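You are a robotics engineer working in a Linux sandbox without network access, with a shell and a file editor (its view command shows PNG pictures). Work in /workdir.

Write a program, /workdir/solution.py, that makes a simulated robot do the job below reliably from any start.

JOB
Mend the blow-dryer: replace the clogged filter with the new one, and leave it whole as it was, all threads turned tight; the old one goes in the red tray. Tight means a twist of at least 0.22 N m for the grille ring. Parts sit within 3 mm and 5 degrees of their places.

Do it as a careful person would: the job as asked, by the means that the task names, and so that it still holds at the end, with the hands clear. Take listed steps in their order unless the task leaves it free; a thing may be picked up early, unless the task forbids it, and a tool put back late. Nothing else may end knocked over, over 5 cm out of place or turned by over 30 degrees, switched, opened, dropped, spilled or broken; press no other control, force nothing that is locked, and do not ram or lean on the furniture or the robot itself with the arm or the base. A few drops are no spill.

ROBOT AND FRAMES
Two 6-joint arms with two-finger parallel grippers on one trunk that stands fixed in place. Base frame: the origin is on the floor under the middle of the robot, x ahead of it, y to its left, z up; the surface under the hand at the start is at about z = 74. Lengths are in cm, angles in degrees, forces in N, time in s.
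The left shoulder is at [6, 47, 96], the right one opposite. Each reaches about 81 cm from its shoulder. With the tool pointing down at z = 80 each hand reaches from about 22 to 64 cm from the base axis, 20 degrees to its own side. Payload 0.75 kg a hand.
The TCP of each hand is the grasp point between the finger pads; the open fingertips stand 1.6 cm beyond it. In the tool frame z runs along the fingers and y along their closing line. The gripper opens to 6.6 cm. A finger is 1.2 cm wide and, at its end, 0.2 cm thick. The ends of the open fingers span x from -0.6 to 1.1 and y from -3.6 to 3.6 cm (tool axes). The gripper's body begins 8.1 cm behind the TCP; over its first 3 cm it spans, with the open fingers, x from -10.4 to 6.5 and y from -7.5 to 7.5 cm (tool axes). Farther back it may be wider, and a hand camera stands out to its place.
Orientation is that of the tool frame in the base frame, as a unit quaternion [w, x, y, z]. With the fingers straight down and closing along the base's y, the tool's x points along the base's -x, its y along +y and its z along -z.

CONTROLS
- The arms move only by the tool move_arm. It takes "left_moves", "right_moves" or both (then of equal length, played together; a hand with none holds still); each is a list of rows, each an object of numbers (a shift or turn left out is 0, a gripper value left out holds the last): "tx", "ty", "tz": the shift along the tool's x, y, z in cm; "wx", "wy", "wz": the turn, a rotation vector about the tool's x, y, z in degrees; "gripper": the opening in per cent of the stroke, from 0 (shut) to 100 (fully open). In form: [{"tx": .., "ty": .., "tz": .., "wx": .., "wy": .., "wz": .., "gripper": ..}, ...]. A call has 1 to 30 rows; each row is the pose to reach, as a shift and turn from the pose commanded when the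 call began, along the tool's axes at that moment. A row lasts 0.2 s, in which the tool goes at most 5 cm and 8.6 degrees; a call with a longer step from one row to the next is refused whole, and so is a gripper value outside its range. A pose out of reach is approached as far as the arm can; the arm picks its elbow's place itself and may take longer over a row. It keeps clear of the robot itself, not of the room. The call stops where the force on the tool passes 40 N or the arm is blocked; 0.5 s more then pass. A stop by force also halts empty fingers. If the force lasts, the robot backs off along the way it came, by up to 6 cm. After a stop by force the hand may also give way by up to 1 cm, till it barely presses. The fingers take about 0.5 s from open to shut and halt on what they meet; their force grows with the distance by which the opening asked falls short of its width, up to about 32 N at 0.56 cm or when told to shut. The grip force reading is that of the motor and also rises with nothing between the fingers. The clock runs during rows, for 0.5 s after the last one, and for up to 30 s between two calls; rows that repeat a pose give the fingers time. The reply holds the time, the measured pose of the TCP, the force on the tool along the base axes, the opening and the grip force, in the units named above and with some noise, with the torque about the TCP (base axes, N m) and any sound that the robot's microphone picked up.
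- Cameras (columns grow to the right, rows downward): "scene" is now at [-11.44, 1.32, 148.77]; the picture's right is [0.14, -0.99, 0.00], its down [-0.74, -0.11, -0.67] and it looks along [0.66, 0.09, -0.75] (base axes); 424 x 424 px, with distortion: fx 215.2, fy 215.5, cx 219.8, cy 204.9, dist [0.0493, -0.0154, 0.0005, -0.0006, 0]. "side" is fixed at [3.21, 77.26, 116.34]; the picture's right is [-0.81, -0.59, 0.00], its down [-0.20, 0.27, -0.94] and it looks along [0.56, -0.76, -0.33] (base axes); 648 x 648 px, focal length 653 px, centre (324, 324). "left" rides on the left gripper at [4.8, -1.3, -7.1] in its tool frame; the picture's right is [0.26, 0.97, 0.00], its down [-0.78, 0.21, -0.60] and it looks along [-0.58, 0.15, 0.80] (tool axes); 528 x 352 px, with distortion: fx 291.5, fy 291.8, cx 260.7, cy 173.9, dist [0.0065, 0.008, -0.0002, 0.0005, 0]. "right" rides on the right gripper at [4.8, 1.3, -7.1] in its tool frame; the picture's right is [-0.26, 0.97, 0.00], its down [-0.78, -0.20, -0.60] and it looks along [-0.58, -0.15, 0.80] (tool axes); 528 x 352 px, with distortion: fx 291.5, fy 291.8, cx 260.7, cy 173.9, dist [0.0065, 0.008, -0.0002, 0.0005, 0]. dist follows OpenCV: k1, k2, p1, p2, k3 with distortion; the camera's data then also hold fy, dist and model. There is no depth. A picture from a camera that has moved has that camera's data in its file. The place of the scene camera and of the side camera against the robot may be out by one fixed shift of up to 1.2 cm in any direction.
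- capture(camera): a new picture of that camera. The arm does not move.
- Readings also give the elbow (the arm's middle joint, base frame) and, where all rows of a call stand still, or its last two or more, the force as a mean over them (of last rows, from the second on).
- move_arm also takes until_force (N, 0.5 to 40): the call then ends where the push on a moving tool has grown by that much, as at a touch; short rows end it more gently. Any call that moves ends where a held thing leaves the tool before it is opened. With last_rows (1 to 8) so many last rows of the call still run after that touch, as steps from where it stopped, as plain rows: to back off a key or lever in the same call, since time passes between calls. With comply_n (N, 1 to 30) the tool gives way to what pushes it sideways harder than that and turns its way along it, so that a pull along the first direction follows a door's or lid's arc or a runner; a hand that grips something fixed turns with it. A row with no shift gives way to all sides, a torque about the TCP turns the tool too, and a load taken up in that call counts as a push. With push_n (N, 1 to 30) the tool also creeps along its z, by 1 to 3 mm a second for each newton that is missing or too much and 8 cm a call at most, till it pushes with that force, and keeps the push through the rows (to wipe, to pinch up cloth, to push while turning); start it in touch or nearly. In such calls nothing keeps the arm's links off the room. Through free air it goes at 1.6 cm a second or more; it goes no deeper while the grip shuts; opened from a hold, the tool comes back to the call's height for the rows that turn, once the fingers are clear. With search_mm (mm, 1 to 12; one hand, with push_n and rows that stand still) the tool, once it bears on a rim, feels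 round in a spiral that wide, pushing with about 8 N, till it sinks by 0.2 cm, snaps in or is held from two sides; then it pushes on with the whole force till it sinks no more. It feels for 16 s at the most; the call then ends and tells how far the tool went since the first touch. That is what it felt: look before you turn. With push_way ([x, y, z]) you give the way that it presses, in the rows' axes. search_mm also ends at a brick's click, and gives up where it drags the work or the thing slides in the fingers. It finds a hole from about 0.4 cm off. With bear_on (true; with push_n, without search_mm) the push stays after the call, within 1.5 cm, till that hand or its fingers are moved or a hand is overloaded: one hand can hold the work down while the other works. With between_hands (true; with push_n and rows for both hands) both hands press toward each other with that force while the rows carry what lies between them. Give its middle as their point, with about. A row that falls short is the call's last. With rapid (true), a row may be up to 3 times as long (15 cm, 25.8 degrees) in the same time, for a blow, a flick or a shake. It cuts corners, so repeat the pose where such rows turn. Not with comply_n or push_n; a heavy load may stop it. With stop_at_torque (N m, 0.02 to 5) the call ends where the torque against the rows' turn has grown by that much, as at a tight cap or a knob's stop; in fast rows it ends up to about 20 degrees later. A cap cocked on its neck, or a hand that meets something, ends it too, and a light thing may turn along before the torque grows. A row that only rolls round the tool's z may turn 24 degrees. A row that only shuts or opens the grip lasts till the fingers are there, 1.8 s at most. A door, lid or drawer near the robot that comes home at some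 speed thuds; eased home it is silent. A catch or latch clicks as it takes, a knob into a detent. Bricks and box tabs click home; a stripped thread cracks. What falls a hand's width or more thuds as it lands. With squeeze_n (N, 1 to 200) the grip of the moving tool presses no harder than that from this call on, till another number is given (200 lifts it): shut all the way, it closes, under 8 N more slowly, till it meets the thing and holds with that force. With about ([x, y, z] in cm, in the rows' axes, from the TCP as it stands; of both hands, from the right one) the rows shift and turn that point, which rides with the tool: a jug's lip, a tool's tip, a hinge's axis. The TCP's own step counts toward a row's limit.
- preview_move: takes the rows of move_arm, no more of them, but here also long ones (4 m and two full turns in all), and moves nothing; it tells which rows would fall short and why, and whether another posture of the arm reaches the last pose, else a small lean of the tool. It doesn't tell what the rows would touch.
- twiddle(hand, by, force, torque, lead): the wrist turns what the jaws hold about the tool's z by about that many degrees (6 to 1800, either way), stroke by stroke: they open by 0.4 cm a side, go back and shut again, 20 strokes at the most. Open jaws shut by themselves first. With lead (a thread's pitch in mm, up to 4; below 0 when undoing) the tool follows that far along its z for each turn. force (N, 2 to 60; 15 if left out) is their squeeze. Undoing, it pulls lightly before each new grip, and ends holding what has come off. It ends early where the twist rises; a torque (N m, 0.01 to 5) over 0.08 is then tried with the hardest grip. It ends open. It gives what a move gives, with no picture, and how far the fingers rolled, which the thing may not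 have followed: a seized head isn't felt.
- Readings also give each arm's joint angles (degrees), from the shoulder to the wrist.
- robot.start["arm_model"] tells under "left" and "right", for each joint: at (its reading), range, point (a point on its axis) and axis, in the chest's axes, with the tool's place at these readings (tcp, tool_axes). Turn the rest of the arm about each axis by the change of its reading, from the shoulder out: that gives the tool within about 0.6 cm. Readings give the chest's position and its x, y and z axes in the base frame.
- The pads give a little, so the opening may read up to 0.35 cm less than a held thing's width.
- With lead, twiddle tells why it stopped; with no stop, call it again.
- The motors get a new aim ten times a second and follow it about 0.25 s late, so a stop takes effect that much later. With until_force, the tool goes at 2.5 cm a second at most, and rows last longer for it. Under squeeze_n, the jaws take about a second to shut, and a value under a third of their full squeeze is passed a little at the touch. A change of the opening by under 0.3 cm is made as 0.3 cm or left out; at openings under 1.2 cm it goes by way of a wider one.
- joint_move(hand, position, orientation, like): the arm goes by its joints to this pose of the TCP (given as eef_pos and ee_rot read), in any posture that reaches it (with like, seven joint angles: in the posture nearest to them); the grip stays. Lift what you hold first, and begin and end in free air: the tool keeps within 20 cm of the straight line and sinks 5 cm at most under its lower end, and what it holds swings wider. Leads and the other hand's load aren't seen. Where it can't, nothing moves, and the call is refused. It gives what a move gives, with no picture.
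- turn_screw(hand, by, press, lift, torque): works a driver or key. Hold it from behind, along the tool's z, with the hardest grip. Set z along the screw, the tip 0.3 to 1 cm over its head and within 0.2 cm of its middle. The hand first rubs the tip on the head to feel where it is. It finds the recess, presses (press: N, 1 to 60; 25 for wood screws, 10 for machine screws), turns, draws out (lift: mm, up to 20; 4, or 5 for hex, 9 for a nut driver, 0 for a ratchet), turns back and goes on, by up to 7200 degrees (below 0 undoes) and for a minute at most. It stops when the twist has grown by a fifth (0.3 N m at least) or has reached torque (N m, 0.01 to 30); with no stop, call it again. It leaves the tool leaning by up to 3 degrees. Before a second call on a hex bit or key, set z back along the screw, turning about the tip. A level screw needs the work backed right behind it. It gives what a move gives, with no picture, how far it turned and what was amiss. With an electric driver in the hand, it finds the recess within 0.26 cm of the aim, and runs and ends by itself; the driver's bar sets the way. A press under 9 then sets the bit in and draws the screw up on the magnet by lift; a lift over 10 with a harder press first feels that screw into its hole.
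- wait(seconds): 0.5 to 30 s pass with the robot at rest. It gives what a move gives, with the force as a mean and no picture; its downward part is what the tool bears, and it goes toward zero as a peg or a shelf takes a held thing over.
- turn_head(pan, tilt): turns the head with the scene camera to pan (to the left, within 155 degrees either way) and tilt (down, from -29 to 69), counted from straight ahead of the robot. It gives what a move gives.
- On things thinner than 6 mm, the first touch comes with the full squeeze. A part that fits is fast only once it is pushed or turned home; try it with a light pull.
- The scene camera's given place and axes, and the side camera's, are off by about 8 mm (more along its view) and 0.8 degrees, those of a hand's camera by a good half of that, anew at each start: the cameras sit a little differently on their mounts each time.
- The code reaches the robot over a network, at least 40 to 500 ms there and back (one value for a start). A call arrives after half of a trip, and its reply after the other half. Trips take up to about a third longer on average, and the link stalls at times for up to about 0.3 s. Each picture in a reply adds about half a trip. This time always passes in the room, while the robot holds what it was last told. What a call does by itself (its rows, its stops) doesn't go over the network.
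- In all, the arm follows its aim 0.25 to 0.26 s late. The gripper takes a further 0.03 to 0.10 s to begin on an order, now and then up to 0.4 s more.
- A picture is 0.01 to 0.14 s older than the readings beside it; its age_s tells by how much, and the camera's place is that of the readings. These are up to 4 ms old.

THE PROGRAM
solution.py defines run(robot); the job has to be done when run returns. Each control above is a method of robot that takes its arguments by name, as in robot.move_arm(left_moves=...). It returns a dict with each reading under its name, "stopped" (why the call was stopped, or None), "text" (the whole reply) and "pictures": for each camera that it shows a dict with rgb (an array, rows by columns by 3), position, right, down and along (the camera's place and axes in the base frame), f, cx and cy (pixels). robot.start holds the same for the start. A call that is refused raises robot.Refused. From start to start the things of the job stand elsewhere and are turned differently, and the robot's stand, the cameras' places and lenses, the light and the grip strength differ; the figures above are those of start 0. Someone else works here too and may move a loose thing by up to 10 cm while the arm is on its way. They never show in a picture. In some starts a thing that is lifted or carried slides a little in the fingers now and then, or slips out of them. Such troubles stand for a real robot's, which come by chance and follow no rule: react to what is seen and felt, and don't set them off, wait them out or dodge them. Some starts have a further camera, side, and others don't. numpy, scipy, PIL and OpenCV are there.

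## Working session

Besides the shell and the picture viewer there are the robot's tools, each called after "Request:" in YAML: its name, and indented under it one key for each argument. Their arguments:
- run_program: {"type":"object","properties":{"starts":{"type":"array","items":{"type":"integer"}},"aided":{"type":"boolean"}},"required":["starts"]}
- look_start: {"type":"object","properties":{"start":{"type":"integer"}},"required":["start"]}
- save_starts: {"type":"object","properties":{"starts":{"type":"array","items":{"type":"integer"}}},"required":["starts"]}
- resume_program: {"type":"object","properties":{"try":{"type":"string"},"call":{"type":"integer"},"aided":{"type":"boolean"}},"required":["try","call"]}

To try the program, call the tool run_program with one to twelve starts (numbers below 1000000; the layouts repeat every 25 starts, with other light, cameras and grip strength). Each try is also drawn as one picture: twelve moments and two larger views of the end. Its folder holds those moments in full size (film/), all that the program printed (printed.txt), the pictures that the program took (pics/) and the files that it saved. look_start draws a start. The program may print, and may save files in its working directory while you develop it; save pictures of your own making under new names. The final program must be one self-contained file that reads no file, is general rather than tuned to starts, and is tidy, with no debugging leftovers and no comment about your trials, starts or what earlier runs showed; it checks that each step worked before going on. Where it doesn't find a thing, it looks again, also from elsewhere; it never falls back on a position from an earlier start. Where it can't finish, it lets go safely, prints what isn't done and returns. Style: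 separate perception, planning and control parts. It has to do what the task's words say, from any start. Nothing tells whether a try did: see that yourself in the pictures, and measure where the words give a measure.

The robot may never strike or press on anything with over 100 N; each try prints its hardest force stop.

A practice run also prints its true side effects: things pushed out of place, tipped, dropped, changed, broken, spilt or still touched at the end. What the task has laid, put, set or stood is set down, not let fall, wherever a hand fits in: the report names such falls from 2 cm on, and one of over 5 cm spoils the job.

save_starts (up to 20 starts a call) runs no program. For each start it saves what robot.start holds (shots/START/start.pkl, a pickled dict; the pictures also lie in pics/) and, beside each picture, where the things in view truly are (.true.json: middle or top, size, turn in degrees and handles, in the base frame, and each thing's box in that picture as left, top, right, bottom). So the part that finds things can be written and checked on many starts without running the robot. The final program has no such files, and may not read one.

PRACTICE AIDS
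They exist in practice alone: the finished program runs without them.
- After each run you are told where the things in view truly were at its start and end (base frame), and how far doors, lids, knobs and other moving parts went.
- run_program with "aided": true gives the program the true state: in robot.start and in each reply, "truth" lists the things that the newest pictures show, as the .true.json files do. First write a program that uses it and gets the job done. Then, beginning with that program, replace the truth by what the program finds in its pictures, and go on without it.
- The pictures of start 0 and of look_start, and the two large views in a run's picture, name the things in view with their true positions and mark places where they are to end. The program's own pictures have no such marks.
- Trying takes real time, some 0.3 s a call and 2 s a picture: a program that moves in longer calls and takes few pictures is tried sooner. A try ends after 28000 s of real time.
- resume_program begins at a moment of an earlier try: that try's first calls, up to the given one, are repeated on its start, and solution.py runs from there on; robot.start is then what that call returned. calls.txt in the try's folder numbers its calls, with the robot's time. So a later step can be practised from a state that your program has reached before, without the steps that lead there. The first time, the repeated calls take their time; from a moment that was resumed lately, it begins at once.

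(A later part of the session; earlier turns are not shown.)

View /workdir/tmp/a.png

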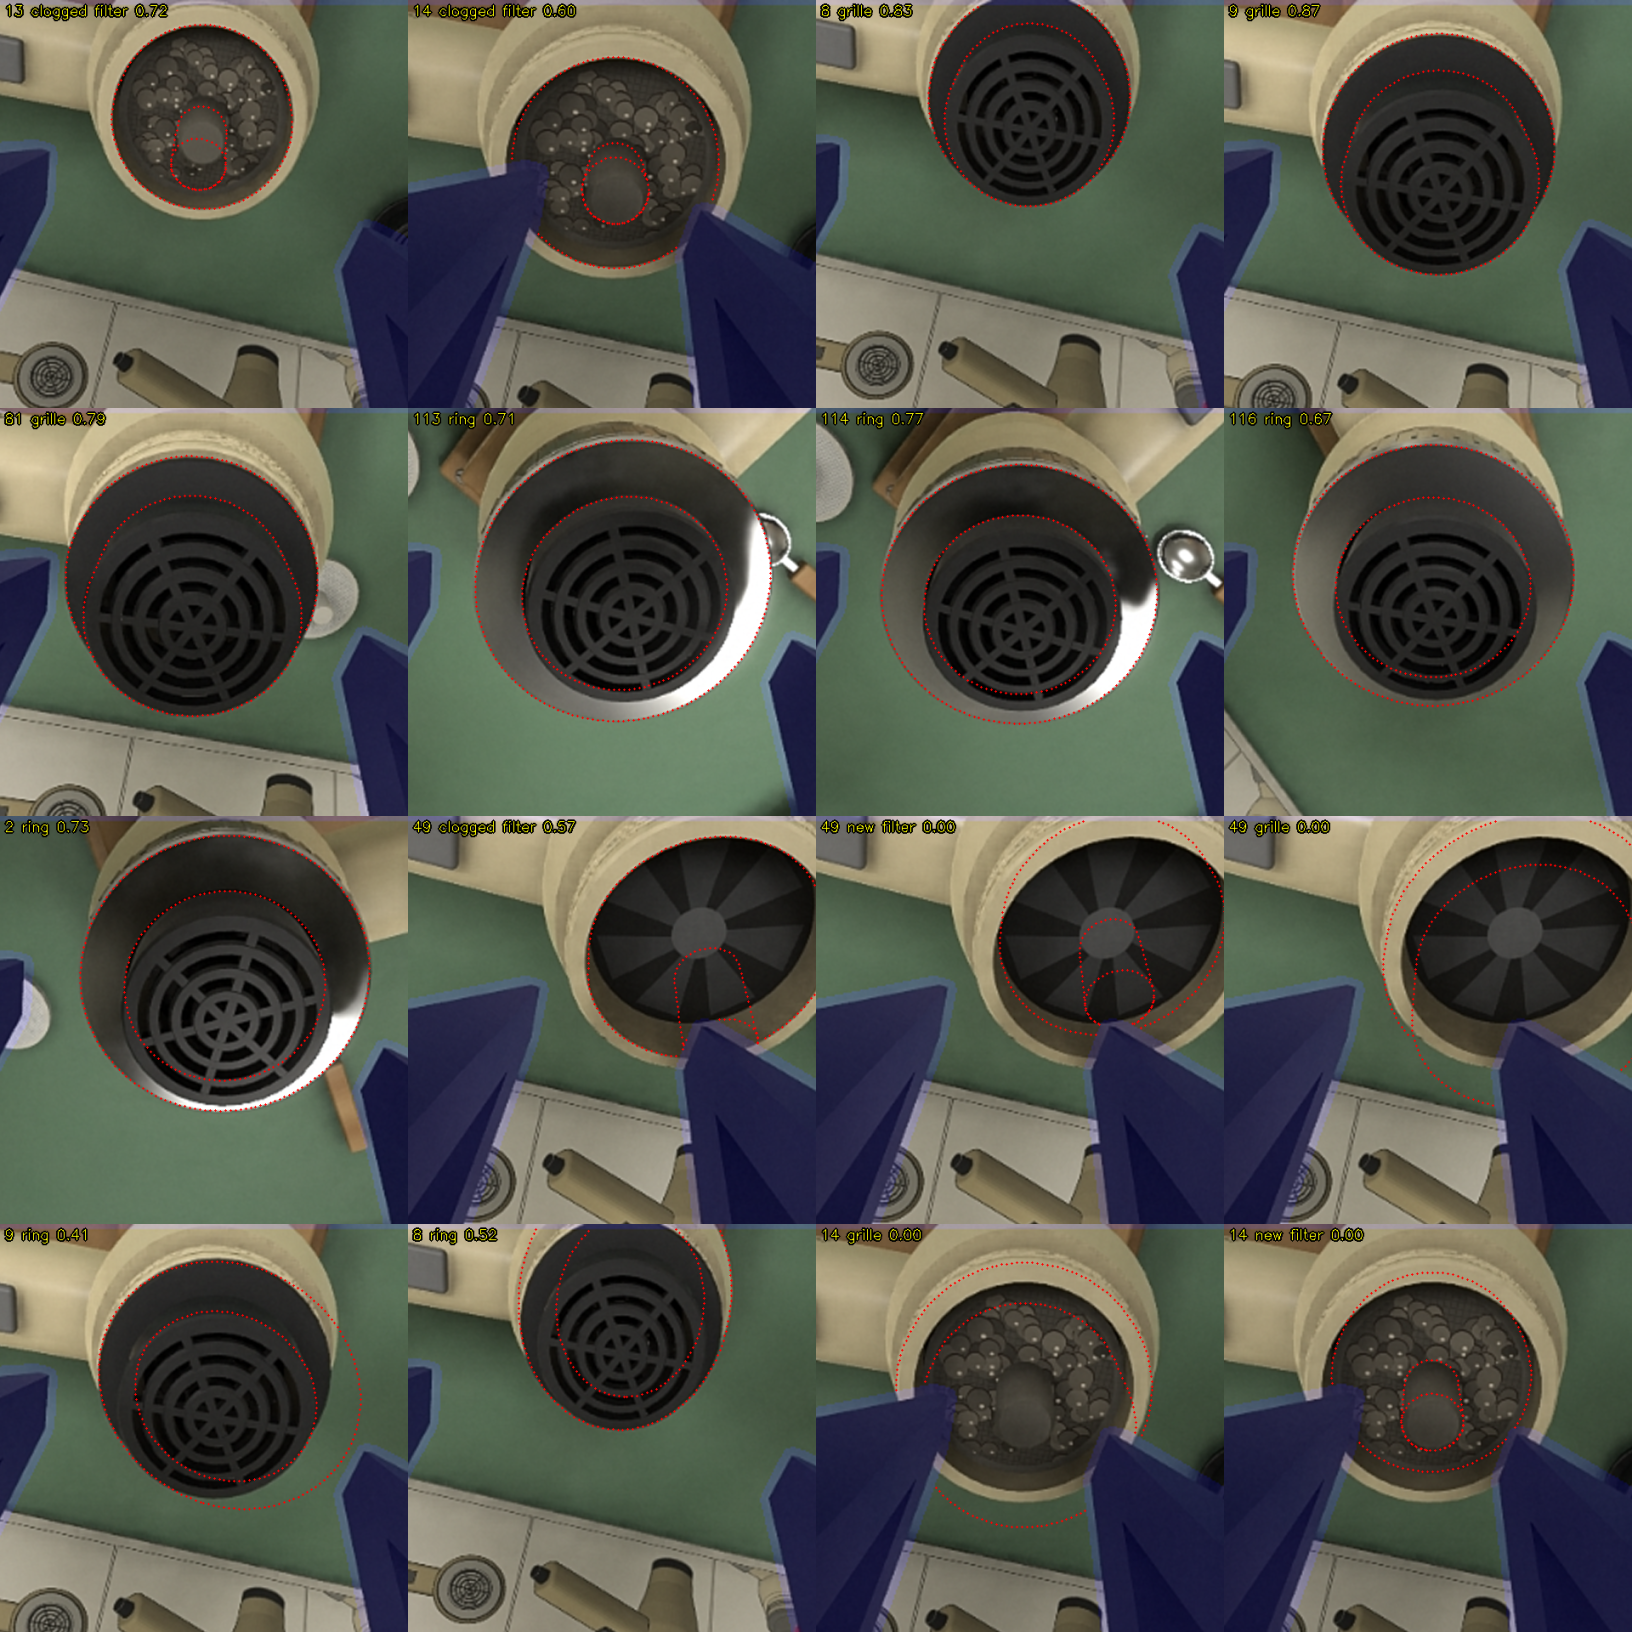

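```bash
cd /workdir && ls -la . src dev && wc -l src/* && cat mk.sh && cat src/1_geometry.py src/2_models.py
```

```text
.:
total 100
drwxr-xr-x 10 agent agent  4096 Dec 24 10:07 .
drwxr-xr-x 22 root  root   4096 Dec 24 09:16 ..
drwxr-xr-x  2 agent agent  4096 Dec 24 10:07 __pycache__
drwxr-xr-x  2 agent agent  4096 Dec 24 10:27 dev
-rwxr-xr-x  1 agent agent   248 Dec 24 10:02 mk.sh
drwxr-xr-x  2 agent agent  4096 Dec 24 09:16 pics
drwxr-xr-x 13 agent agent  4096 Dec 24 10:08 runs
drwxr-xr-x 27 agent agent  4096 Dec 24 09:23 shots
-rw-r--r--  1 agent agent 49653 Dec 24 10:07 solution.py
drwxr-xr-x  2 agent agent  4096 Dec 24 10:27 src
drwxr-xr-x  3 agent agent  4096 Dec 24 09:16 start0
-rw-r--r--  1 agent agent   538 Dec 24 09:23 summ.py
drwxr-xr-x  3 agent agent  4096 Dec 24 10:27 tmp

dev:
total 132
drwxr-xr-x  2 agent agent  4096 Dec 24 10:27 .
drwxr-xr-x 10 agent agent  4096 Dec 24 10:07 ..
-rw-r--r--  1 agent agent  1783 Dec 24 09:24 base0.py
-rw-r--r--  1 agent agent  3950 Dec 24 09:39 base1.py
-rw-r--r--  1 agent agent   787 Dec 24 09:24 e1.py
-rw-r--r--  1 agent agent  1128 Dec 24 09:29 e2.py
-rw-r--r--  1 agent agent   953 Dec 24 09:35 e3.py
-rw-r--r--  1 agent agent  3125 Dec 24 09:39 e4.py
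-rw-r--r--  1 agent agent   170 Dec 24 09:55 ed.py
-rw-r--r--  1 agent agent   753 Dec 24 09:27 f1.py
-rw-r--r--  1 agent agent  4950 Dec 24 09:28 f2.py
-rw-r--r--  1 agent agent  3004 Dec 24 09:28 fing.pkl
-rw-r--r--  1 agent agent  1089 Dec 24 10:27 fits.py
-rw-r--r--  1 agent agent 14471 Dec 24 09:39 geo.py
-rw-r--r--  1 agent agent   457 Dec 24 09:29 j1.py
-rw-r--r--  1 agent agent  2629 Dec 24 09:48 m1.py
-rw-r--r--  1 agent agent  1130 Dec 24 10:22 replay.py
-rw-r--r--  1 agent agent  1843 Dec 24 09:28 s1.py
-rw-r--r--  1 agent agent   878 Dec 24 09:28 s2.py
-rw-r--r--  1 agent agent  1557 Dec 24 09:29 s3.py
-rw-r--r--  1 agent agent   786 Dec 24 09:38 s4.py
-rw-r--r--  1 agent agent  1307 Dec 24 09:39 s5.py
-rw-r--r--  1 agent agent   979 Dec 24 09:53 t1.py
-rw-r--r--  1 agent agent   145 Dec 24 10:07 t2.py
-rw-r--r--  1 agent agent   724 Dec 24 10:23 t3.py
-rw-r--r--  1 agent agent  1177 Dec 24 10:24 t4.py
-rw-r--r--  1 agent agent  1634 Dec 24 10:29 t5.py
-rw-r--r--  1 agent agent  1722 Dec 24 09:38 u.py
-rw-r--r--  1 agent agent  1041 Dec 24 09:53 w.py

src:
total 84
drwxr-xr-x  2 agent agent  4096 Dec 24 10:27 .
drwxr-xr-x 10 agent agent  4096 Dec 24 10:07 ..
-rw-r--r--  1 agent agent  2486 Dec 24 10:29 1_geometry.py
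-rw-r--r--  1 agent agent  6389 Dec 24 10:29 2_models.py
-rw-r--r--  1 agent agent 17882 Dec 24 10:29 3_perception.py
-rw-r--r--  1 agent agent 10077 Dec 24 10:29 4_planning.py
-rw-r--r--  1 agent agent  8935 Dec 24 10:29 5_control.py
-rw-r--r--  1 agent agent 14968 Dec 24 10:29 6_job.py
-rw-r--r--  1 agent agent  2760 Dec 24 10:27 9_dev.py
   78 src/1_geometry.py
  131 src/2_models.py
  350 src/3_perception.py
  212 src/4_planning.py
  188 src/5_control.py
  351 src/6_job.py
   39 src/9_dev.py
 1349 total
#!/bin/sh
cd /workdir; if [ "$1" = final ]; then cat src/[1-8]_*.py > solution.py; else cat src/[1-9]_*.py > solution.py; [ -n "$2" ] && sed -i "s/^RESUME=None/RESUME=('$1',$2)/" solution.py; fi; python -m py_compile solution.py; wc -l solution.py
"""Replace the clogged filter of a blow-dryer and put the old one in the red tray.

Lengths are in cm and angles in degrees; a pose is a 4 x 4 matrix in the base frame.
"""
from copy import copy
from dataclasses import dataclass, replace
from functools import cached_property, partial
from itertools import chain, product

import cv2
import numpy as np
from numpy.linalg import inv, norm
from scipy.ndimage import distance_transform_edt, gaussian_filter1d
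from scipy.spatial.transform import Rotation

# ======================================================================================
# Geometry
# ======================================================================================

UP = np.array([0., 0., 1.])
FINGERS_DOWN = np.diag([-1., 1., -1.])


def rotation(vector):
    return cv2.Rodrigues(np.radians(np.asarray(vector, float)))[0]


def rotation_vector(axes):
    return np.degrees(Rotation.from_matrix(axes).as_rotvec())


def frame(position=(0, 0, 0), axes=np.eye(3)):
    pose = np.eye(4)
    pose[:3, :3], pose[:3, 3] = axes, position
    return pose


def transform(pose, points):
    return np.asarray(points) @ pose[:3, :3].T + pose[:3, 3]


def unit(vector):
    return vector / (norm(vector, axis=-1, keepdims=True) + 1e-12)


def swing(start, end):
    """The shortest turn from one direction to another, as a rotation vector."""
    axis = np.cross(start, end)
    return unit(axis) * np.degrees(np.arctan2(norm(axis), np.dot(start, end)))


def tilt(pose):
    return norm(swing(UP, pose[:3, 2]))


def nudged(pose, change):
    """The pose shifted by change[:3] and turned by change[3:], both in its own axes."""
    return pose @ frame(change[:3], rotation(change[3:]))


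def apart(places, place):
    """The distance as seen from above."""
    return norm(np.asarray(places)[..., :2] - np.asarray(place)[..., :2], axis=-1)


def robust_fit(residuals, guess, spread, outlier, noise):
    """Gauss-Newton steps that play down outliers; the values stay within about spread of 0."""
    prior = 1 / np.square(spread)
    for _ in range(3):
        errors = residuals(guess)
        slopes = np.stack([residuals(guess + step) - errors
                           for step in 1e-4 * np.eye(len(guess))], 1) / 1e-4
        weighted = slopes.T / ((1 + (errors / outlier) ** 2) * noise) ** 2
        guess = guess - np.linalg.solve(weighted @ slopes + np.diag(prior),
                                        weighted @ errors + prior * guess)
    return guess


# ======================================================================================
# Shapes of the things and of the gripper
# ======================================================================================

@dataclass(eq=False)
class Solid:
    """A convex body. A shape is a list of them, the uppermost first."""
    points: np.ndarray
    above: tuple = ()       # closed runs of point numbers that show as edges from above
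    below: tuple = ()       # and from below
    outlined: bool = True   # whether the outline shows as an edge


def turned(profile, above=(), below=(), outlined=True, count=96):
    """A body of revolution from (radius, height) pairs; above and below pick those that show."""
    angles = np.linspace(0, 2 * np.pi, count, endpoint=False)
    points = [np.c_[r * np.cos(angles), r * np.sin(angles), np.full(count, z)]
              for r, z in profile]
    loops = (tuple(np.arange(count) + count * k for k in side) for side in (above, below))
    return Solid(np.vstack(points), *loops, outlined)


def block(xs, ys, zs, top_only=False):
    corners = [(xs[i], ys[j], z) for z in zs for i, j in ((0, 0), (1, 0), (1, 1), (0, 1))]
    return Solid(np.array(corners, float), (np.arange(4, 8),) * top_only, outlined=not top_only)


def rounded_bar(half_width, half_height, radius, ys, z):
    angles = (np.arange(48) + .5) * np.pi / 24
    arcs = np.c_[np.cos(angles), np.zeros(48), np.sin(angles)]
    section = radius * arcs + np.sign(arcs) * [half_width - radius, 0, half_height - radius]
    return Solid(np.vstack([section + [0, y, z] for y in ys]))


def raised(shape, height):
    return [replace(solid, points=solid.points + height * UP) for solid in shape]


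@dataclass
class Band:
    """A round band of a part that the fingers can take."""
    width: float
    height: float


@dataclass(eq=False)
class Part:
    """A round part; its origin is the middle of its underside."""
    name: str
    shape: list
    face: tuple     # inner radius, outer radius and height of what shows from above
    shade: tuple    # least and greatest brightness against the mat, as logarithms
    sure_fit: float     # the score above which a fit of its shape is beyond doubt
    grip: Band      # where it is held for fitting
    girth: Band     # where it is held when it has tumbled over
    rests: tuple    # the tilts other than upright in which it can lie
    seat: float     # its height over the neck's rim where it comes to rest
    entry: float    # the height at which its close fit begins

    @cached_property
    def points(self):
        return np.vstack([solid.points for solid in self.shape])

    def lying(self, place, axes=np.eye(3), floor=0.):
        """Its pose when it touches the table, or a floor that high over it, at a place."""
        points = self.points @ axes.T
        middle = (points.min(0) + points.max(0)) / 2
        return frame([*(place[:2] - middle[:2]), TABLE + floor - points[:, 2].min()], axes)


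TABLE = 74.
NECK_HEIGHT = 14.5
BORE = 2.29
RING_HOME = -.8
THREAD_PITCH = .2
THREAD_TURNS = 2.
TRAY_FLOOR, TRAY_RIM = .4, 2.6

FILTER_SHAPE = [turned([(.6, 2.4), (.6, .6)], above=[0]), turned([(2.2, .6), (2.2, 0)])]
OLD_FILTER, NEW_FILTER = (
    Part(name, FILTER_SHAPE, face=(0, 2.2, .4), shade=shade, sure_fit=.6, grip=Band(1.1, 1.7),
         girth=Band(4.3, .3), rests=(132,), seat=-1.3, entry=0.)
    for name, shade in (('clogged filter', (-.9, .05)), ('new filter', (0., 3.))))
GRILLE = Part('grille', [turned([(2., 2.4), (2., .95)]), turned([(2.6, .95), (2.6, .6)]),
                         turned([(2.2, .6), (2.2, 0)])],
              face=(0, 2.6, .9), shade=(-4., -.5), sure_fit=.72, grip=Band(3.9, 2.), girth=Band(5.1, .8),
              rests=(112, 180), seat=-.6, entry=0.)
RING = Part('ring', [turned([(2.93, 1.4), (2.05, 1.4), (3., 1.3), (3., 0), (2.7, 0)],
                            above=[0, 1], below=[1, 3, 4], outlined=False)],
            face=(2.05, 2.95, 1.3), shade=(-4., 3.), sure_fit=.78, grip=Band(5.9, .9), girth=Band(5.9, .7),
            rests=(90, 180), seat=RING_HOME + THREAD_TURNS * THREAD_PITCH, entry=.7)

# The dryer's origin is the middle of its neck's rim; its handle points along -y.
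HOUSING = [turned([(3., -1.2), (3.4, -2.47), (3.4, -5.3), (2.28, -11.)]),
           block((-.58, .58), (-7.0, -5.1), (-2.8, -2.4)),
           rounded_bar(1.36, 1.67, .97, (-2., -14.33), -4.48)]
CRADLE = [block((-2.55, -1.55), (-12.79, -10.86), (-6.3, -3.39), top_only=True),
          block((1.55, 2.55), (-12.79, -10.86), (-6.3, -3.39), top_only=True),
          Solid(block((-2.55, 2.55), (-12.79, -10.86), (-13.76, -6.3)).points, outlined=False),
          block((-3.8, 3.8), (-3.8, 3.8), (-13.76, -11.03), top_only=True),
          block((-4.45, 4.45), (-14.96, 4.94), (-14.5, -13.76))]
OPEN_DRYER = [turned([(2.65, 0), (BORE, 0), (2.65, -1.2)], above=[0, 1], outlined=False)] + HOUSING
COVERED_DRYER = raised(GRILLE.shape[:2], GRILLE.seat) + HOUSING


def whole_dryer(ring_height):
    hat = turned([(2., 1.8), (2., ring_height + 1.4)])
    ring = turned([(2.93, 1.4), (3., 1.3), (3., 0)], above=[0], outlined=False)
    return [hat] + raised([ring], ring_height) + HOUSING


FULL_OPENING = 6.6
# The shut finger on the tool's +y side: its straight edges, then its blade and its knuckle.
FINGER_EDGES = (([1.522, 1.518, -1.5], [.881, .22, 1.6], 14),
                ([.881, -.01, 1.6], [-.096, -.01, 1.6], 6),
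                ([-.096, -.01, 1.6], [-1.916, .493, -3.5], 18))
FINGER_BODIES = (
    np.array([[.88, 0, 1.6], [-.1, 0, 1.6], [.88, .22, 1.6], [-2.8, .74, -6], [-2.8, 3, -6],
              [2, .53, -3.8], [2, 2.48, -3.8], [2, .7, -6], [2, 2.5, -6]]),
    np.array([[x, y, z] for y in (.65, 2.4)
              for x, z in ((2, -3.8), (2.9, -4.6), (3.25, -5.3), (3.25, -6.2), (1, -6.2))]))
PAD = np.array([.3, 0, 1.1])    # where the fingers hold a part, in the tool frame
FINGERTIPS = np.array([*product((-.1, .9), (-3.5, 3.5), [1.6])])
# Points on the gripper's rail, cameras, knuckles and wrist, in the tool frame.
GRIPPER_BODY = np.array([*product((-2.8, 0, 2.8), (-7.5, -4, 4, 7.5), [-8.]),
                         *product((4, 6.5), (-3, 0, 3), [-6.]),
                         *product((-10.8, -7), (-2.6, 0, 2.6), [-10.5]),
                         *product((-2.8, 3.2), (-5.8, 5.8), [-4.]),
                         *product((-4, 4), (-4, 4), (-15., -23.))])
```

```bash
cd /workdir && cat src/3_perception.py
```

```text
# ======================================================================================
# Perception
# ======================================================================================

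GOOD_FIT = .45
# How far the dryer may be from where it is expected: shifts and turns in its own axes.
DRYER_SEARCH = (2., 2., .75, 3.5, 3.5, 3.5)
DRYER_SHIFT = (.6, .6, .6, 2., 2., 2.)
DRYER_SWAY = (.25, .25, .2, .75, .75, .75)


def sample(image, pixels):
    pixels = pixels.astype(np.float32)
    return cv2.remap(image, pixels[..., 0], pixels[..., 1], cv2.INTER_LINEAR,
                     borderMode=cv2.BORDER_REPLICATE)


class Picture:
    """A camera picture with its lens, its pose and a mask of what the gripper hides."""

    def __init__(self, data):
        self.rgb = np.asarray(data['rgb'], np.float32)
        self.size = np.array(self.rgb.shape[1::-1])
        self.focal = np.array([data['f'], data.get('fy', data['f'])])
        self.centre = np.array([data['cx'], data['cy']])
        self.distortion = data.get('dist', np.zeros(5))
        left, _, right = np.linalg.svd(np.c_[data['right'], data['down'], data['along']])
        self.pose = frame(data['position'], left @ right)
        self.hidden = np.ones(self.rgb.shape[:2], np.uint8)
        self.hidden[3:-3, 3:-3] = 0

    def plane_points(self, points, pose):
        seen = transform(inv(self.pose) @ pose, points)
        return seen[..., :2] / np.maximum(seen[..., 2:], .1)

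    def pixels(self, points, pose=np.eye(4)):
        x, y = np.moveaxis(self.plane_points(points, pose), -1, 0)
        k1, k2, p1, p2, k3 = self.distortion
        r2 = np.minimum(x * x + y * y, 2.5)
        gain = 1 + r2 * (k1 + r2 * (k2 + r2 * k3))
        bent = [x * gain + 2 * p1 * x * y + p2 * (r2 + 2 * x * x),
                y * gain + 2 * p2 * x * y + p1 * (r2 + 2 * y * y)]
        return np.stack(bent, -1) * self.focal + self.centre

    def pixels_and_normals(self, points, tangents, pose):
        pixels = self.pixels(points, pose)
        along = unit(self.pixels(points + 1e-3 * tangents, pose) - pixels)
        return pixels, along[:, ::-1] * [1, -1]

    def mask(self, points, pose, margin=0):
        """1 where a convex body with these points shows, and that many pixels around it."""
        outline = cv2.convexHull(np.round(self.pixels(points, pose)).astype(np.int32))
        mask = cv2.fillConvexPoly(np.zeros_like(self.hidden), outline, 1)
        return cv2.polylines(mask, [outline], True, 1, max(1, 2 * margin))

    def hide(self, points, pose, margin):
        self.hidden |= self.mask(points, pose, margin)

    @cached_property
    def tones(self):
        """Brightness and two colour differences, with the mat's green stressed."""
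        return self.rgb @ np.array([[.55, .55, .55], [-1.3, 2.6, -1.3], [.7, 0, -.7]], 'f').T

    @cached_property
    def grain(self):
        """The slope of the tones that noise alone gives."""
        slopes = np.diff(cv2.GaussianBlur(self.tones, (0, 0), .9), axis=1)
        return float(np.median(norm(slopes, axis=2)))

    @cached_property
    def edge_maps(self):
        """For eight directions, how clearly an edge with that normal lies near each pixel."""
        tones = cv2.GaussianBlur(self.tones, (0, 0), 1.2)
        gain = 20 / (tones[..., :1] + 50)
        across, down = (cv2.Sobel(tones, -1, *order) * gain for order in ((1, 0), (0, 1)))
        slopes = [norm(across * np.cos(a) + down * np.sin(a), axis=2)
                  for a in np.arange(8) * np.pi / 8]
        clear = [np.clip((slopes[k] - 2 * slopes[k - 4]) / 8, 0, 1).astype('f') for k in range(8)]
        return np.array([cv2.GaussianBlur(cv2.dilate(c, None), (0, 0), 1.5) for c in clear])

    @cached_property
    def against_mat(self):
        """Brightness, greenness and redness of each pixel as logarithms, 0 for the bare mat."""
        red, green, blue = np.moveaxis(np.log(cv2.GaussianBlur(self.rgb, (0, 0), .7) + 8), 2, 0)
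        looks = np.dstack([(red + green + blue) / 3, green - (red + blue) / 2, red - blue])
        greenest = looks[..., 1] > .7 * np.percentile(looks[..., 1], 95)
        return looks - np.median(looks[greenest], axis=0)

    def nearest_edges(self, pixels, normals, reach):
        """The best edge along each normal within reach, and whether it is a clear one."""
        steps = np.arange(-reach - 2, reach + 2.01, .5)
        lines = pixels[:, None] + normals[:, None] * steps[:, None]
        aside = (normals[:, ::-1] * [1, -1])[:, None]
        profiles = np.mean([sample(self.tones, lines + k * aside) for k in (-1, 0, 1)], axis=0)
        slopes = 2 * norm(gaussian_filter1d(profiles, 1.4, axis=1, order=1), axis=2)
        before, at, after, steps = slopes[:, :-2], slopes[:, 1:-1], slopes[:, 2:], steps[1:-1]
        peaks = (at >= before) & (at > after) & (abs(steps) <= reach)
        best = np.arange(len(at)), (peaks * at * np.exp(-.5 * (steps / reach) ** 2)).argmax(1)
        bend = np.minimum((before - 2 * at + after)[best], -1e-6)
        offsets = np.clip(steps[best[1]] + .25 * (before - after)[best] / bend, -reach, reach)
        clear = peaks[best] & (at[best] > 2 + 2.5 * self.grain)
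        return pixels + normals * offsets[:, None], clear


@dataclass
class Fit:
    pose: np.ndarray
    score: float    # the share of the shape's edges that the picture bears out


def along_loop(pixels, loop, gap):
    """Evenly spaced places on a closed run of points: from, to and share of the way."""
    ahead = np.roll(loop, -1)
    lengths = np.minimum(norm(pixels[ahead] - pixels[loop], axis=1), 800)
    starts = np.r_[0, np.cumsum(lengths)]
    marks = np.arange(gap / 2, starts[-1], gap)
    k = np.searchsorted(starts, marks, 'right') - 1
    return loop[k], ahead[k], ((marks - starts[k]) / lengths[k])[:, None]


def visible_edges(picture, shape, pose, hidden, gap=3):
    """Points on those edges of the shape that the camera sees, and their tangents."""
    hidden, points, tangents = hidden.copy(), [], []
    from_above = (inv(pose) @ picture.pose)[2, 3] > 1
    for solid in shape if from_above else shape[::-1]:
        pixels = picture.pixels(solid.points, pose)
        flat = (300 * picture.plane_points(solid.points, pose)).astype(np.float32)
        outline = cv2.convexHull(flat, returnPoints=False).ravel()
        for loop in (outline,) * solid.outlined + (solid.above if from_above else solid.below):
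            start, end, share = along_loop(pixels, loop, gap)
            ahead = solid.points[end] - solid.points[start]
            spots = solid.points[start] + share * ahead
            at = np.clip(picture.pixels(spots, pose) + .5, 0, picture.size - 1).astype(int)
            free = hidden[at[:, 1], at[:, 0]] == 0
            points.append(spots[free])
            tangents.append(ahead[free])
        corners = np.round(pixels[outline]).astype(np.int32)
        cv2.fillPoly(hidden, [corners], 1)
        cv2.polylines(hidden, [corners], True, 1, 4)
    return np.vstack(points), np.vstack(tangents)


def refine(picture, shape, expected, change, spread):
    """Draw the shape's edges onto those of the picture, starting from a changed pose."""
    for reach in (5, 4, 3, 2, 2):
        pose = nudged(expected, change)
        points, tangents = visible_edges(picture, shape, pose, picture.hidden)
        if len(points) < 20:
            return Fit(pose, 0.)
        pixels, normals = picture.pixels_and_normals(points, tangents, pose)
        found, clear = picture.nearest_edges(pixels, normals, reach)

        def misses(trial):
            return ((picture.pixels(points, nudged(expected, trial)) - found) * normals)[clear].sum(1)

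        change = robust_fit(misses, change, spread, outlier=.5 * reach, noise=1.)
    return Fit(nudged(expected, change), np.sum(abs(misses(change)) < .8) / (len(points) + 8))


def locate(picture, shape, expected, spread, plausible=lambda pose: True):
    """Fit a shape whose pose may be off by twice the spread: shifts and turns in its own axes."""
    spread, camera = np.array(spread, float), inv(expected) @ picture.pose
    sight = -camera[:3, 3]
    span = int(np.clip(2 * spread[:2].max() * picture.focal[0] / norm(sight), 6, 70)) // 2 * 2
    points, tangents = visible_edges(picture, shape, expected, 0 * picture.hidden, gap=5)
    if len(points) < 10:
        return Fit(expected, 0.)
    maps = np.pad(np.where(picture.hidden, .2, picture.edge_maps),
                  [(0, 0), (2 * span,) * 2, (2 * span,) * 2], constant_values=.2)
    windows = np.lib.stride_tricks.sliding_window_view(maps, (2 * span + 1,) * 2, (1, 2))
    guesses = []
    for draw in [np.zeros(4), *np.random.default_rng(0).normal(size=(120, 4))]:
        change = np.r_[draw[0] * spread[2] * unit(sight), draw[1:] * spread[3:]]
        pixels, normals = picture.pixels_and_normals(points, tangents, nudged(expected, change))
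        directions = np.round(np.arctan2(normals[:, 1], normals[:, 0]) * 8 / np.pi).astype(int) % 8
        at = np.clip(pixels + span + .5, 0, picture.size + 2 * span - 1).astype(int)
        scores = windows[directions, at[:, 1], at[:, 0], ::2, ::2].mean(0)
        offset = 2 * np.array(np.unravel_index(scores.argmax(), scores.shape))[::-1] - span
        distance = (sight + change[:3]) @ camera[:3, 2]
        change[:3] += camera[:3, :2] @ (offset / picture.focal) * distance
        guesses.append((scores.max(), change))
    guesses.sort(key=lambda guess: -guess[0])
    starts = [change for _, change in guesses[:40] if plausible(nudged(expected, change))][:4]
    fits = [refine(picture, shape, expected, change, spread) for change in [np.zeros(6)] + starts]
    return max((fit for fit in fits if plausible(fit.pose)), default=Fit(expected, 0.),
               key=lambda fit: fit.score + .05 * (fit is fits[0]))


def looks_like(picture, part, pose):
    """Whether the picture has the part's grey shade where that pose puts it."""
    _, outer, height = part.face
    pixels = picture.pixels(turned([(outer - .45, height)]).points, pose)[None]
    looks = sample(picture.against_mat, pixels)[sample(picture.hidden, pixels) == 0]
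    if len(looks) < 6:
        return False
    bright, green, red = np.median(looks, axis=0)
    return part.shade[0] < bright < part.shade[1] and green < -.1 and red < .24


def locate_part(picture, part, expected, spread):
    return locate(picture, part.shape, expected, spread, partial(looks_like, picture, part))


def best_fit(fits, enough):
    """The first of the fits if it scores enough, else the best of them all."""
    first = next(fits)
    return first if first.score > enough else max(first, *fits, key=lambda fit: fit.score)


def locate_lying(picture, part, place):
    """Fit a part that lies about at a place on the table, upright or tumbled over."""
    turns = [(np.eye(3), 3), (np.eye(3), 10)] + [
        (rotation(yaw * UP) @ rotation([0, rest, 0]), 9) for rest in part.rests
        for yaw in ([0] if rest == 180 else range(0, 360, 30))]
    return best_fit((locate_part(picture, part, part.lying(place, axes), (.8, .8, .6, turn, turn, .1))
                     for axes, turn in turns), part.sure_fit)


def locate_on_neck(picture, part, dryer):
    """Fit a part that lies in its seat in the dryer, or askew above it."""
    in_seat = picture
    if part.shape is FILTER_SHAPE:
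        in_seat = copy(picture)
        in_seat.hidden = picture.hidden | 1 - picture.mask(turned([(BORE - .08, 0)]).points, dryer)
    trials = [(in_seat, part.seat, (.2, .2, .2, 2, 2, .1))] + [
        (picture, part.entry + rise, (.8, .8, .5, 14, 14, .1)) for rise in (-.2, .6)]
    return best_fit((locate_part(seen, part, dryer @ frame(height * UP), spread)
                     for seen, height, spread in trials), part.sure_fit - .1)


def locate_held(picture, part, tool, in_tool):
    """Fit a part between the fingers, where it can only slide and swivel in their plane."""
    middle, axis = transform(in_tool, part.grip.height * UP) * [1, 0, 1], in_tool[:3, 2]
    axes = rotation([0, np.degrees(np.arctan2(axis[0], axis[2])), 0])
    expected = tool @ frame(middle - part.grip.height * axes[:, 2], axes)
    return best_fit((locate_part(picture, part, expected, spread)
                     for spread in ((.2, .1, .2, 1.5, 3, .1), (.7, .15, .5, 3, 12, .1))), part.sure_fit)


def locate_fingers(picture, tool, opening):
    """Fit the tool's pose to the fingers' edges in the picture of its own camera."""
    points, tangents = [], []
    for side, (start, end, count) in product((-1, 1), FINGER_EDGES):
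        line = np.linspace(start, end, count + 2)[1:-1] + [0, opening / 2, 0]
        points.extend(line * [1, side, 1])
        tangents.extend([np.subtract(end, start) * [side, 1, side]] * count)
    points, tangents = np.array(points), np.array(tangents)
    in_camera = inv(picture.pose) @ tool

    def tool_at(change):
        return nudged(picture.pose, change) @ in_camera

    shifts = np.array(list(product(np.linspace(-1.3, 1.3, 27), repeat=3)))
    pixels = picture.pixels(transform(in_camera, points) + shifts[:, None], picture.pose)
    _, normals = picture.pixels_and_normals(points, tangents, tool)
    light = cv2.GaussianBlur(np.log(picture.rgb.mean(2) + 15), (0, 0), 2)
    contrast = sample(light, pixels + 3 * normals) - sample(light, pixels - 3 * normals)
    change = np.r_[shifts[abs(np.clip(contrast, -.7, .7).mean(1)).argmax()], 0, 0, 0]
    for reach in (8, 4, 2, 2):
        pixels, normals = picture.pixels_and_normals(points, tangents, tool_at(change))
        found, clear = picture.nearest_edges(pixels, normals, reach)
        clear &= np.all((pixels > 4) & (pixels < picture.size - 5), axis=1)

        def misses(trial):
            return ((picture.pixels(points, tool_at(trial)) - found) * normals)[clear].sum(1)

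        change = robust_fit(misses, change, [.4] * 6, outlier=.5 * reach, noise=.2)
    return Fit(tool_at(change), np.sum(abs(misses(change)) < .5) / len(points))


CELL = .25
GRID = np.stack(np.meshgrid(np.arange(10, 85, CELL), np.arange(-50, 75, CELL), indexing='ij'), -1)


class TopView:
    """A picture laid out on GRID as if all that it shows were at one height over the table."""

    def __init__(self, picture, height=0.):
        pixels = picture.pixels(np.dstack([GRID, np.full(GRID.shape[:2], TABLE + height)]))
        self.seen = sample(picture.hidden, pixels) == 0
        self.bright, green, red = np.moveaxis(sample(picture.against_mat, pixels), 2, 0)
        self.mat = (green > -.085) & (red < .3) & (self.bright > -1)
        self.red = (green < -.42) & (red > .75)
        self.wood = (green < -.1) & (red > .55) & ~self.red
        self.cream = (red > .2) & (red < .6) & (self.bright > .1)
        self.black = ~self.mat & ~self.red & (self.bright < -.4)
        self.grey = ~self.mat & (red < .24)

    def share(self, values, inner, outer):
        """Around each cell, the mean of the values that are seen between two radii."""
        steps = CELL * np.arange(-int(outer / CELL), int(outer / CELL) + 1)
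        radii = np.hypot(steps, steps[:, None])
        kernel = ((radii >= inner) & (radii <= outer)).astype(np.float32)
        total, seen = (cv2.filter2D(layer.astype(np.float32), -1, kernel)
                       for layer in (values * self.seen, self.seen))
        return total / np.maximum(seen, .6 * kernel.sum())

    def share_at(self, values, place, inner, outer):
        cells = self.seen & (abs(apart(GRID, place) - (inner + outer) / 2) <= (outer - inner) / 2)
        return values[cells].sum() / max(cells.sum(), 1)

    def room(self):
        """From each cell, how far the mat is seen to be bare."""
        return CELL * distance_transform_edt(self.mat & self.seen)


def best_places(scores, least, count):
    """The places of the highest peaks of a map over GRID."""
    scores, places = scores.copy(), []
    while len(places) < count and scores.max() > least:
        places.append(GRID[np.unravel_index(scores.argmax(), scores.shape)])
        scores[apart(GRID, places[-1]) < 4] = -np.inf
    return places


def spot_part(picture, part, near, least=.5):
    """Places where something of the part's size and shade lies on the table, likeliest first."""
    inner, outer, height = part.face
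    view = TopView(picture, height)
    around = view.share(view.grey, outer + .5, outer + 1.3)
    hole = view.share(view.grey, 0, inner - .9) if inner else 0
    cover = view.share(view.grey, inner, outer - .15)
    shade = view.share(view.bright * view.grey, inner, outer - .15) / np.maximum(cover, .05)
    scores = (cover - around - .5 * hole) * (part.shade[0] < shade) * (shade < part.shade[1])
    return best_places(np.where(scores > least, 1 + scores - .006 * apart(GRID, near), 0), 0, 3)


def spot_tray(picture):
    view = TopView(picture, TRAY_RIM / 2)
    return next(iter(best_places(view.share(view.red, 0, 7.5), .45, 1)), None)


def spot_dryer(picture):
    """The dryer's rough pose from the colours of its grille, body, handle and cradle."""
    marks = (('black', 15.8, [(0, 0)] * 3 + [(1, 0), (-1, 0), (0, 1), (0, -1)]),
             ('cream', 10.5, [(0, y) for y in (2, 0, -2, -4, -8, -10, -13)]),
             ('cream', 7., [(0, 0), (1.5, 0), (-1.5, 0), (0, 1.5), (0, -1.5)]),
             ('wood', .7, list(product((-3, 0, 3), (3.5, -5, -9, -13.5)))))
    layers = [(cv2.blur(getattr(TopView(picture, height), colour).astype('f'), (5, 5)), places)
              for colour, height, places in marks]
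    best = Fit(np.eye(4), 0.)
    for yaw in range(-180, 180, 4):
        axes = rotation(yaw * UP)
        scores = np.mean([np.roll(layer, np.round(-axes[:2, :2] @ place / CELL).astype(int), (0, 1))
                          for layer, places in layers for place in places], axis=0)
        for place in best_places(scores, best.score, 1):
            best = Fit(frame([*place, TABLE + NECK_HEIGHT], axes), scores.max())
    return best
```

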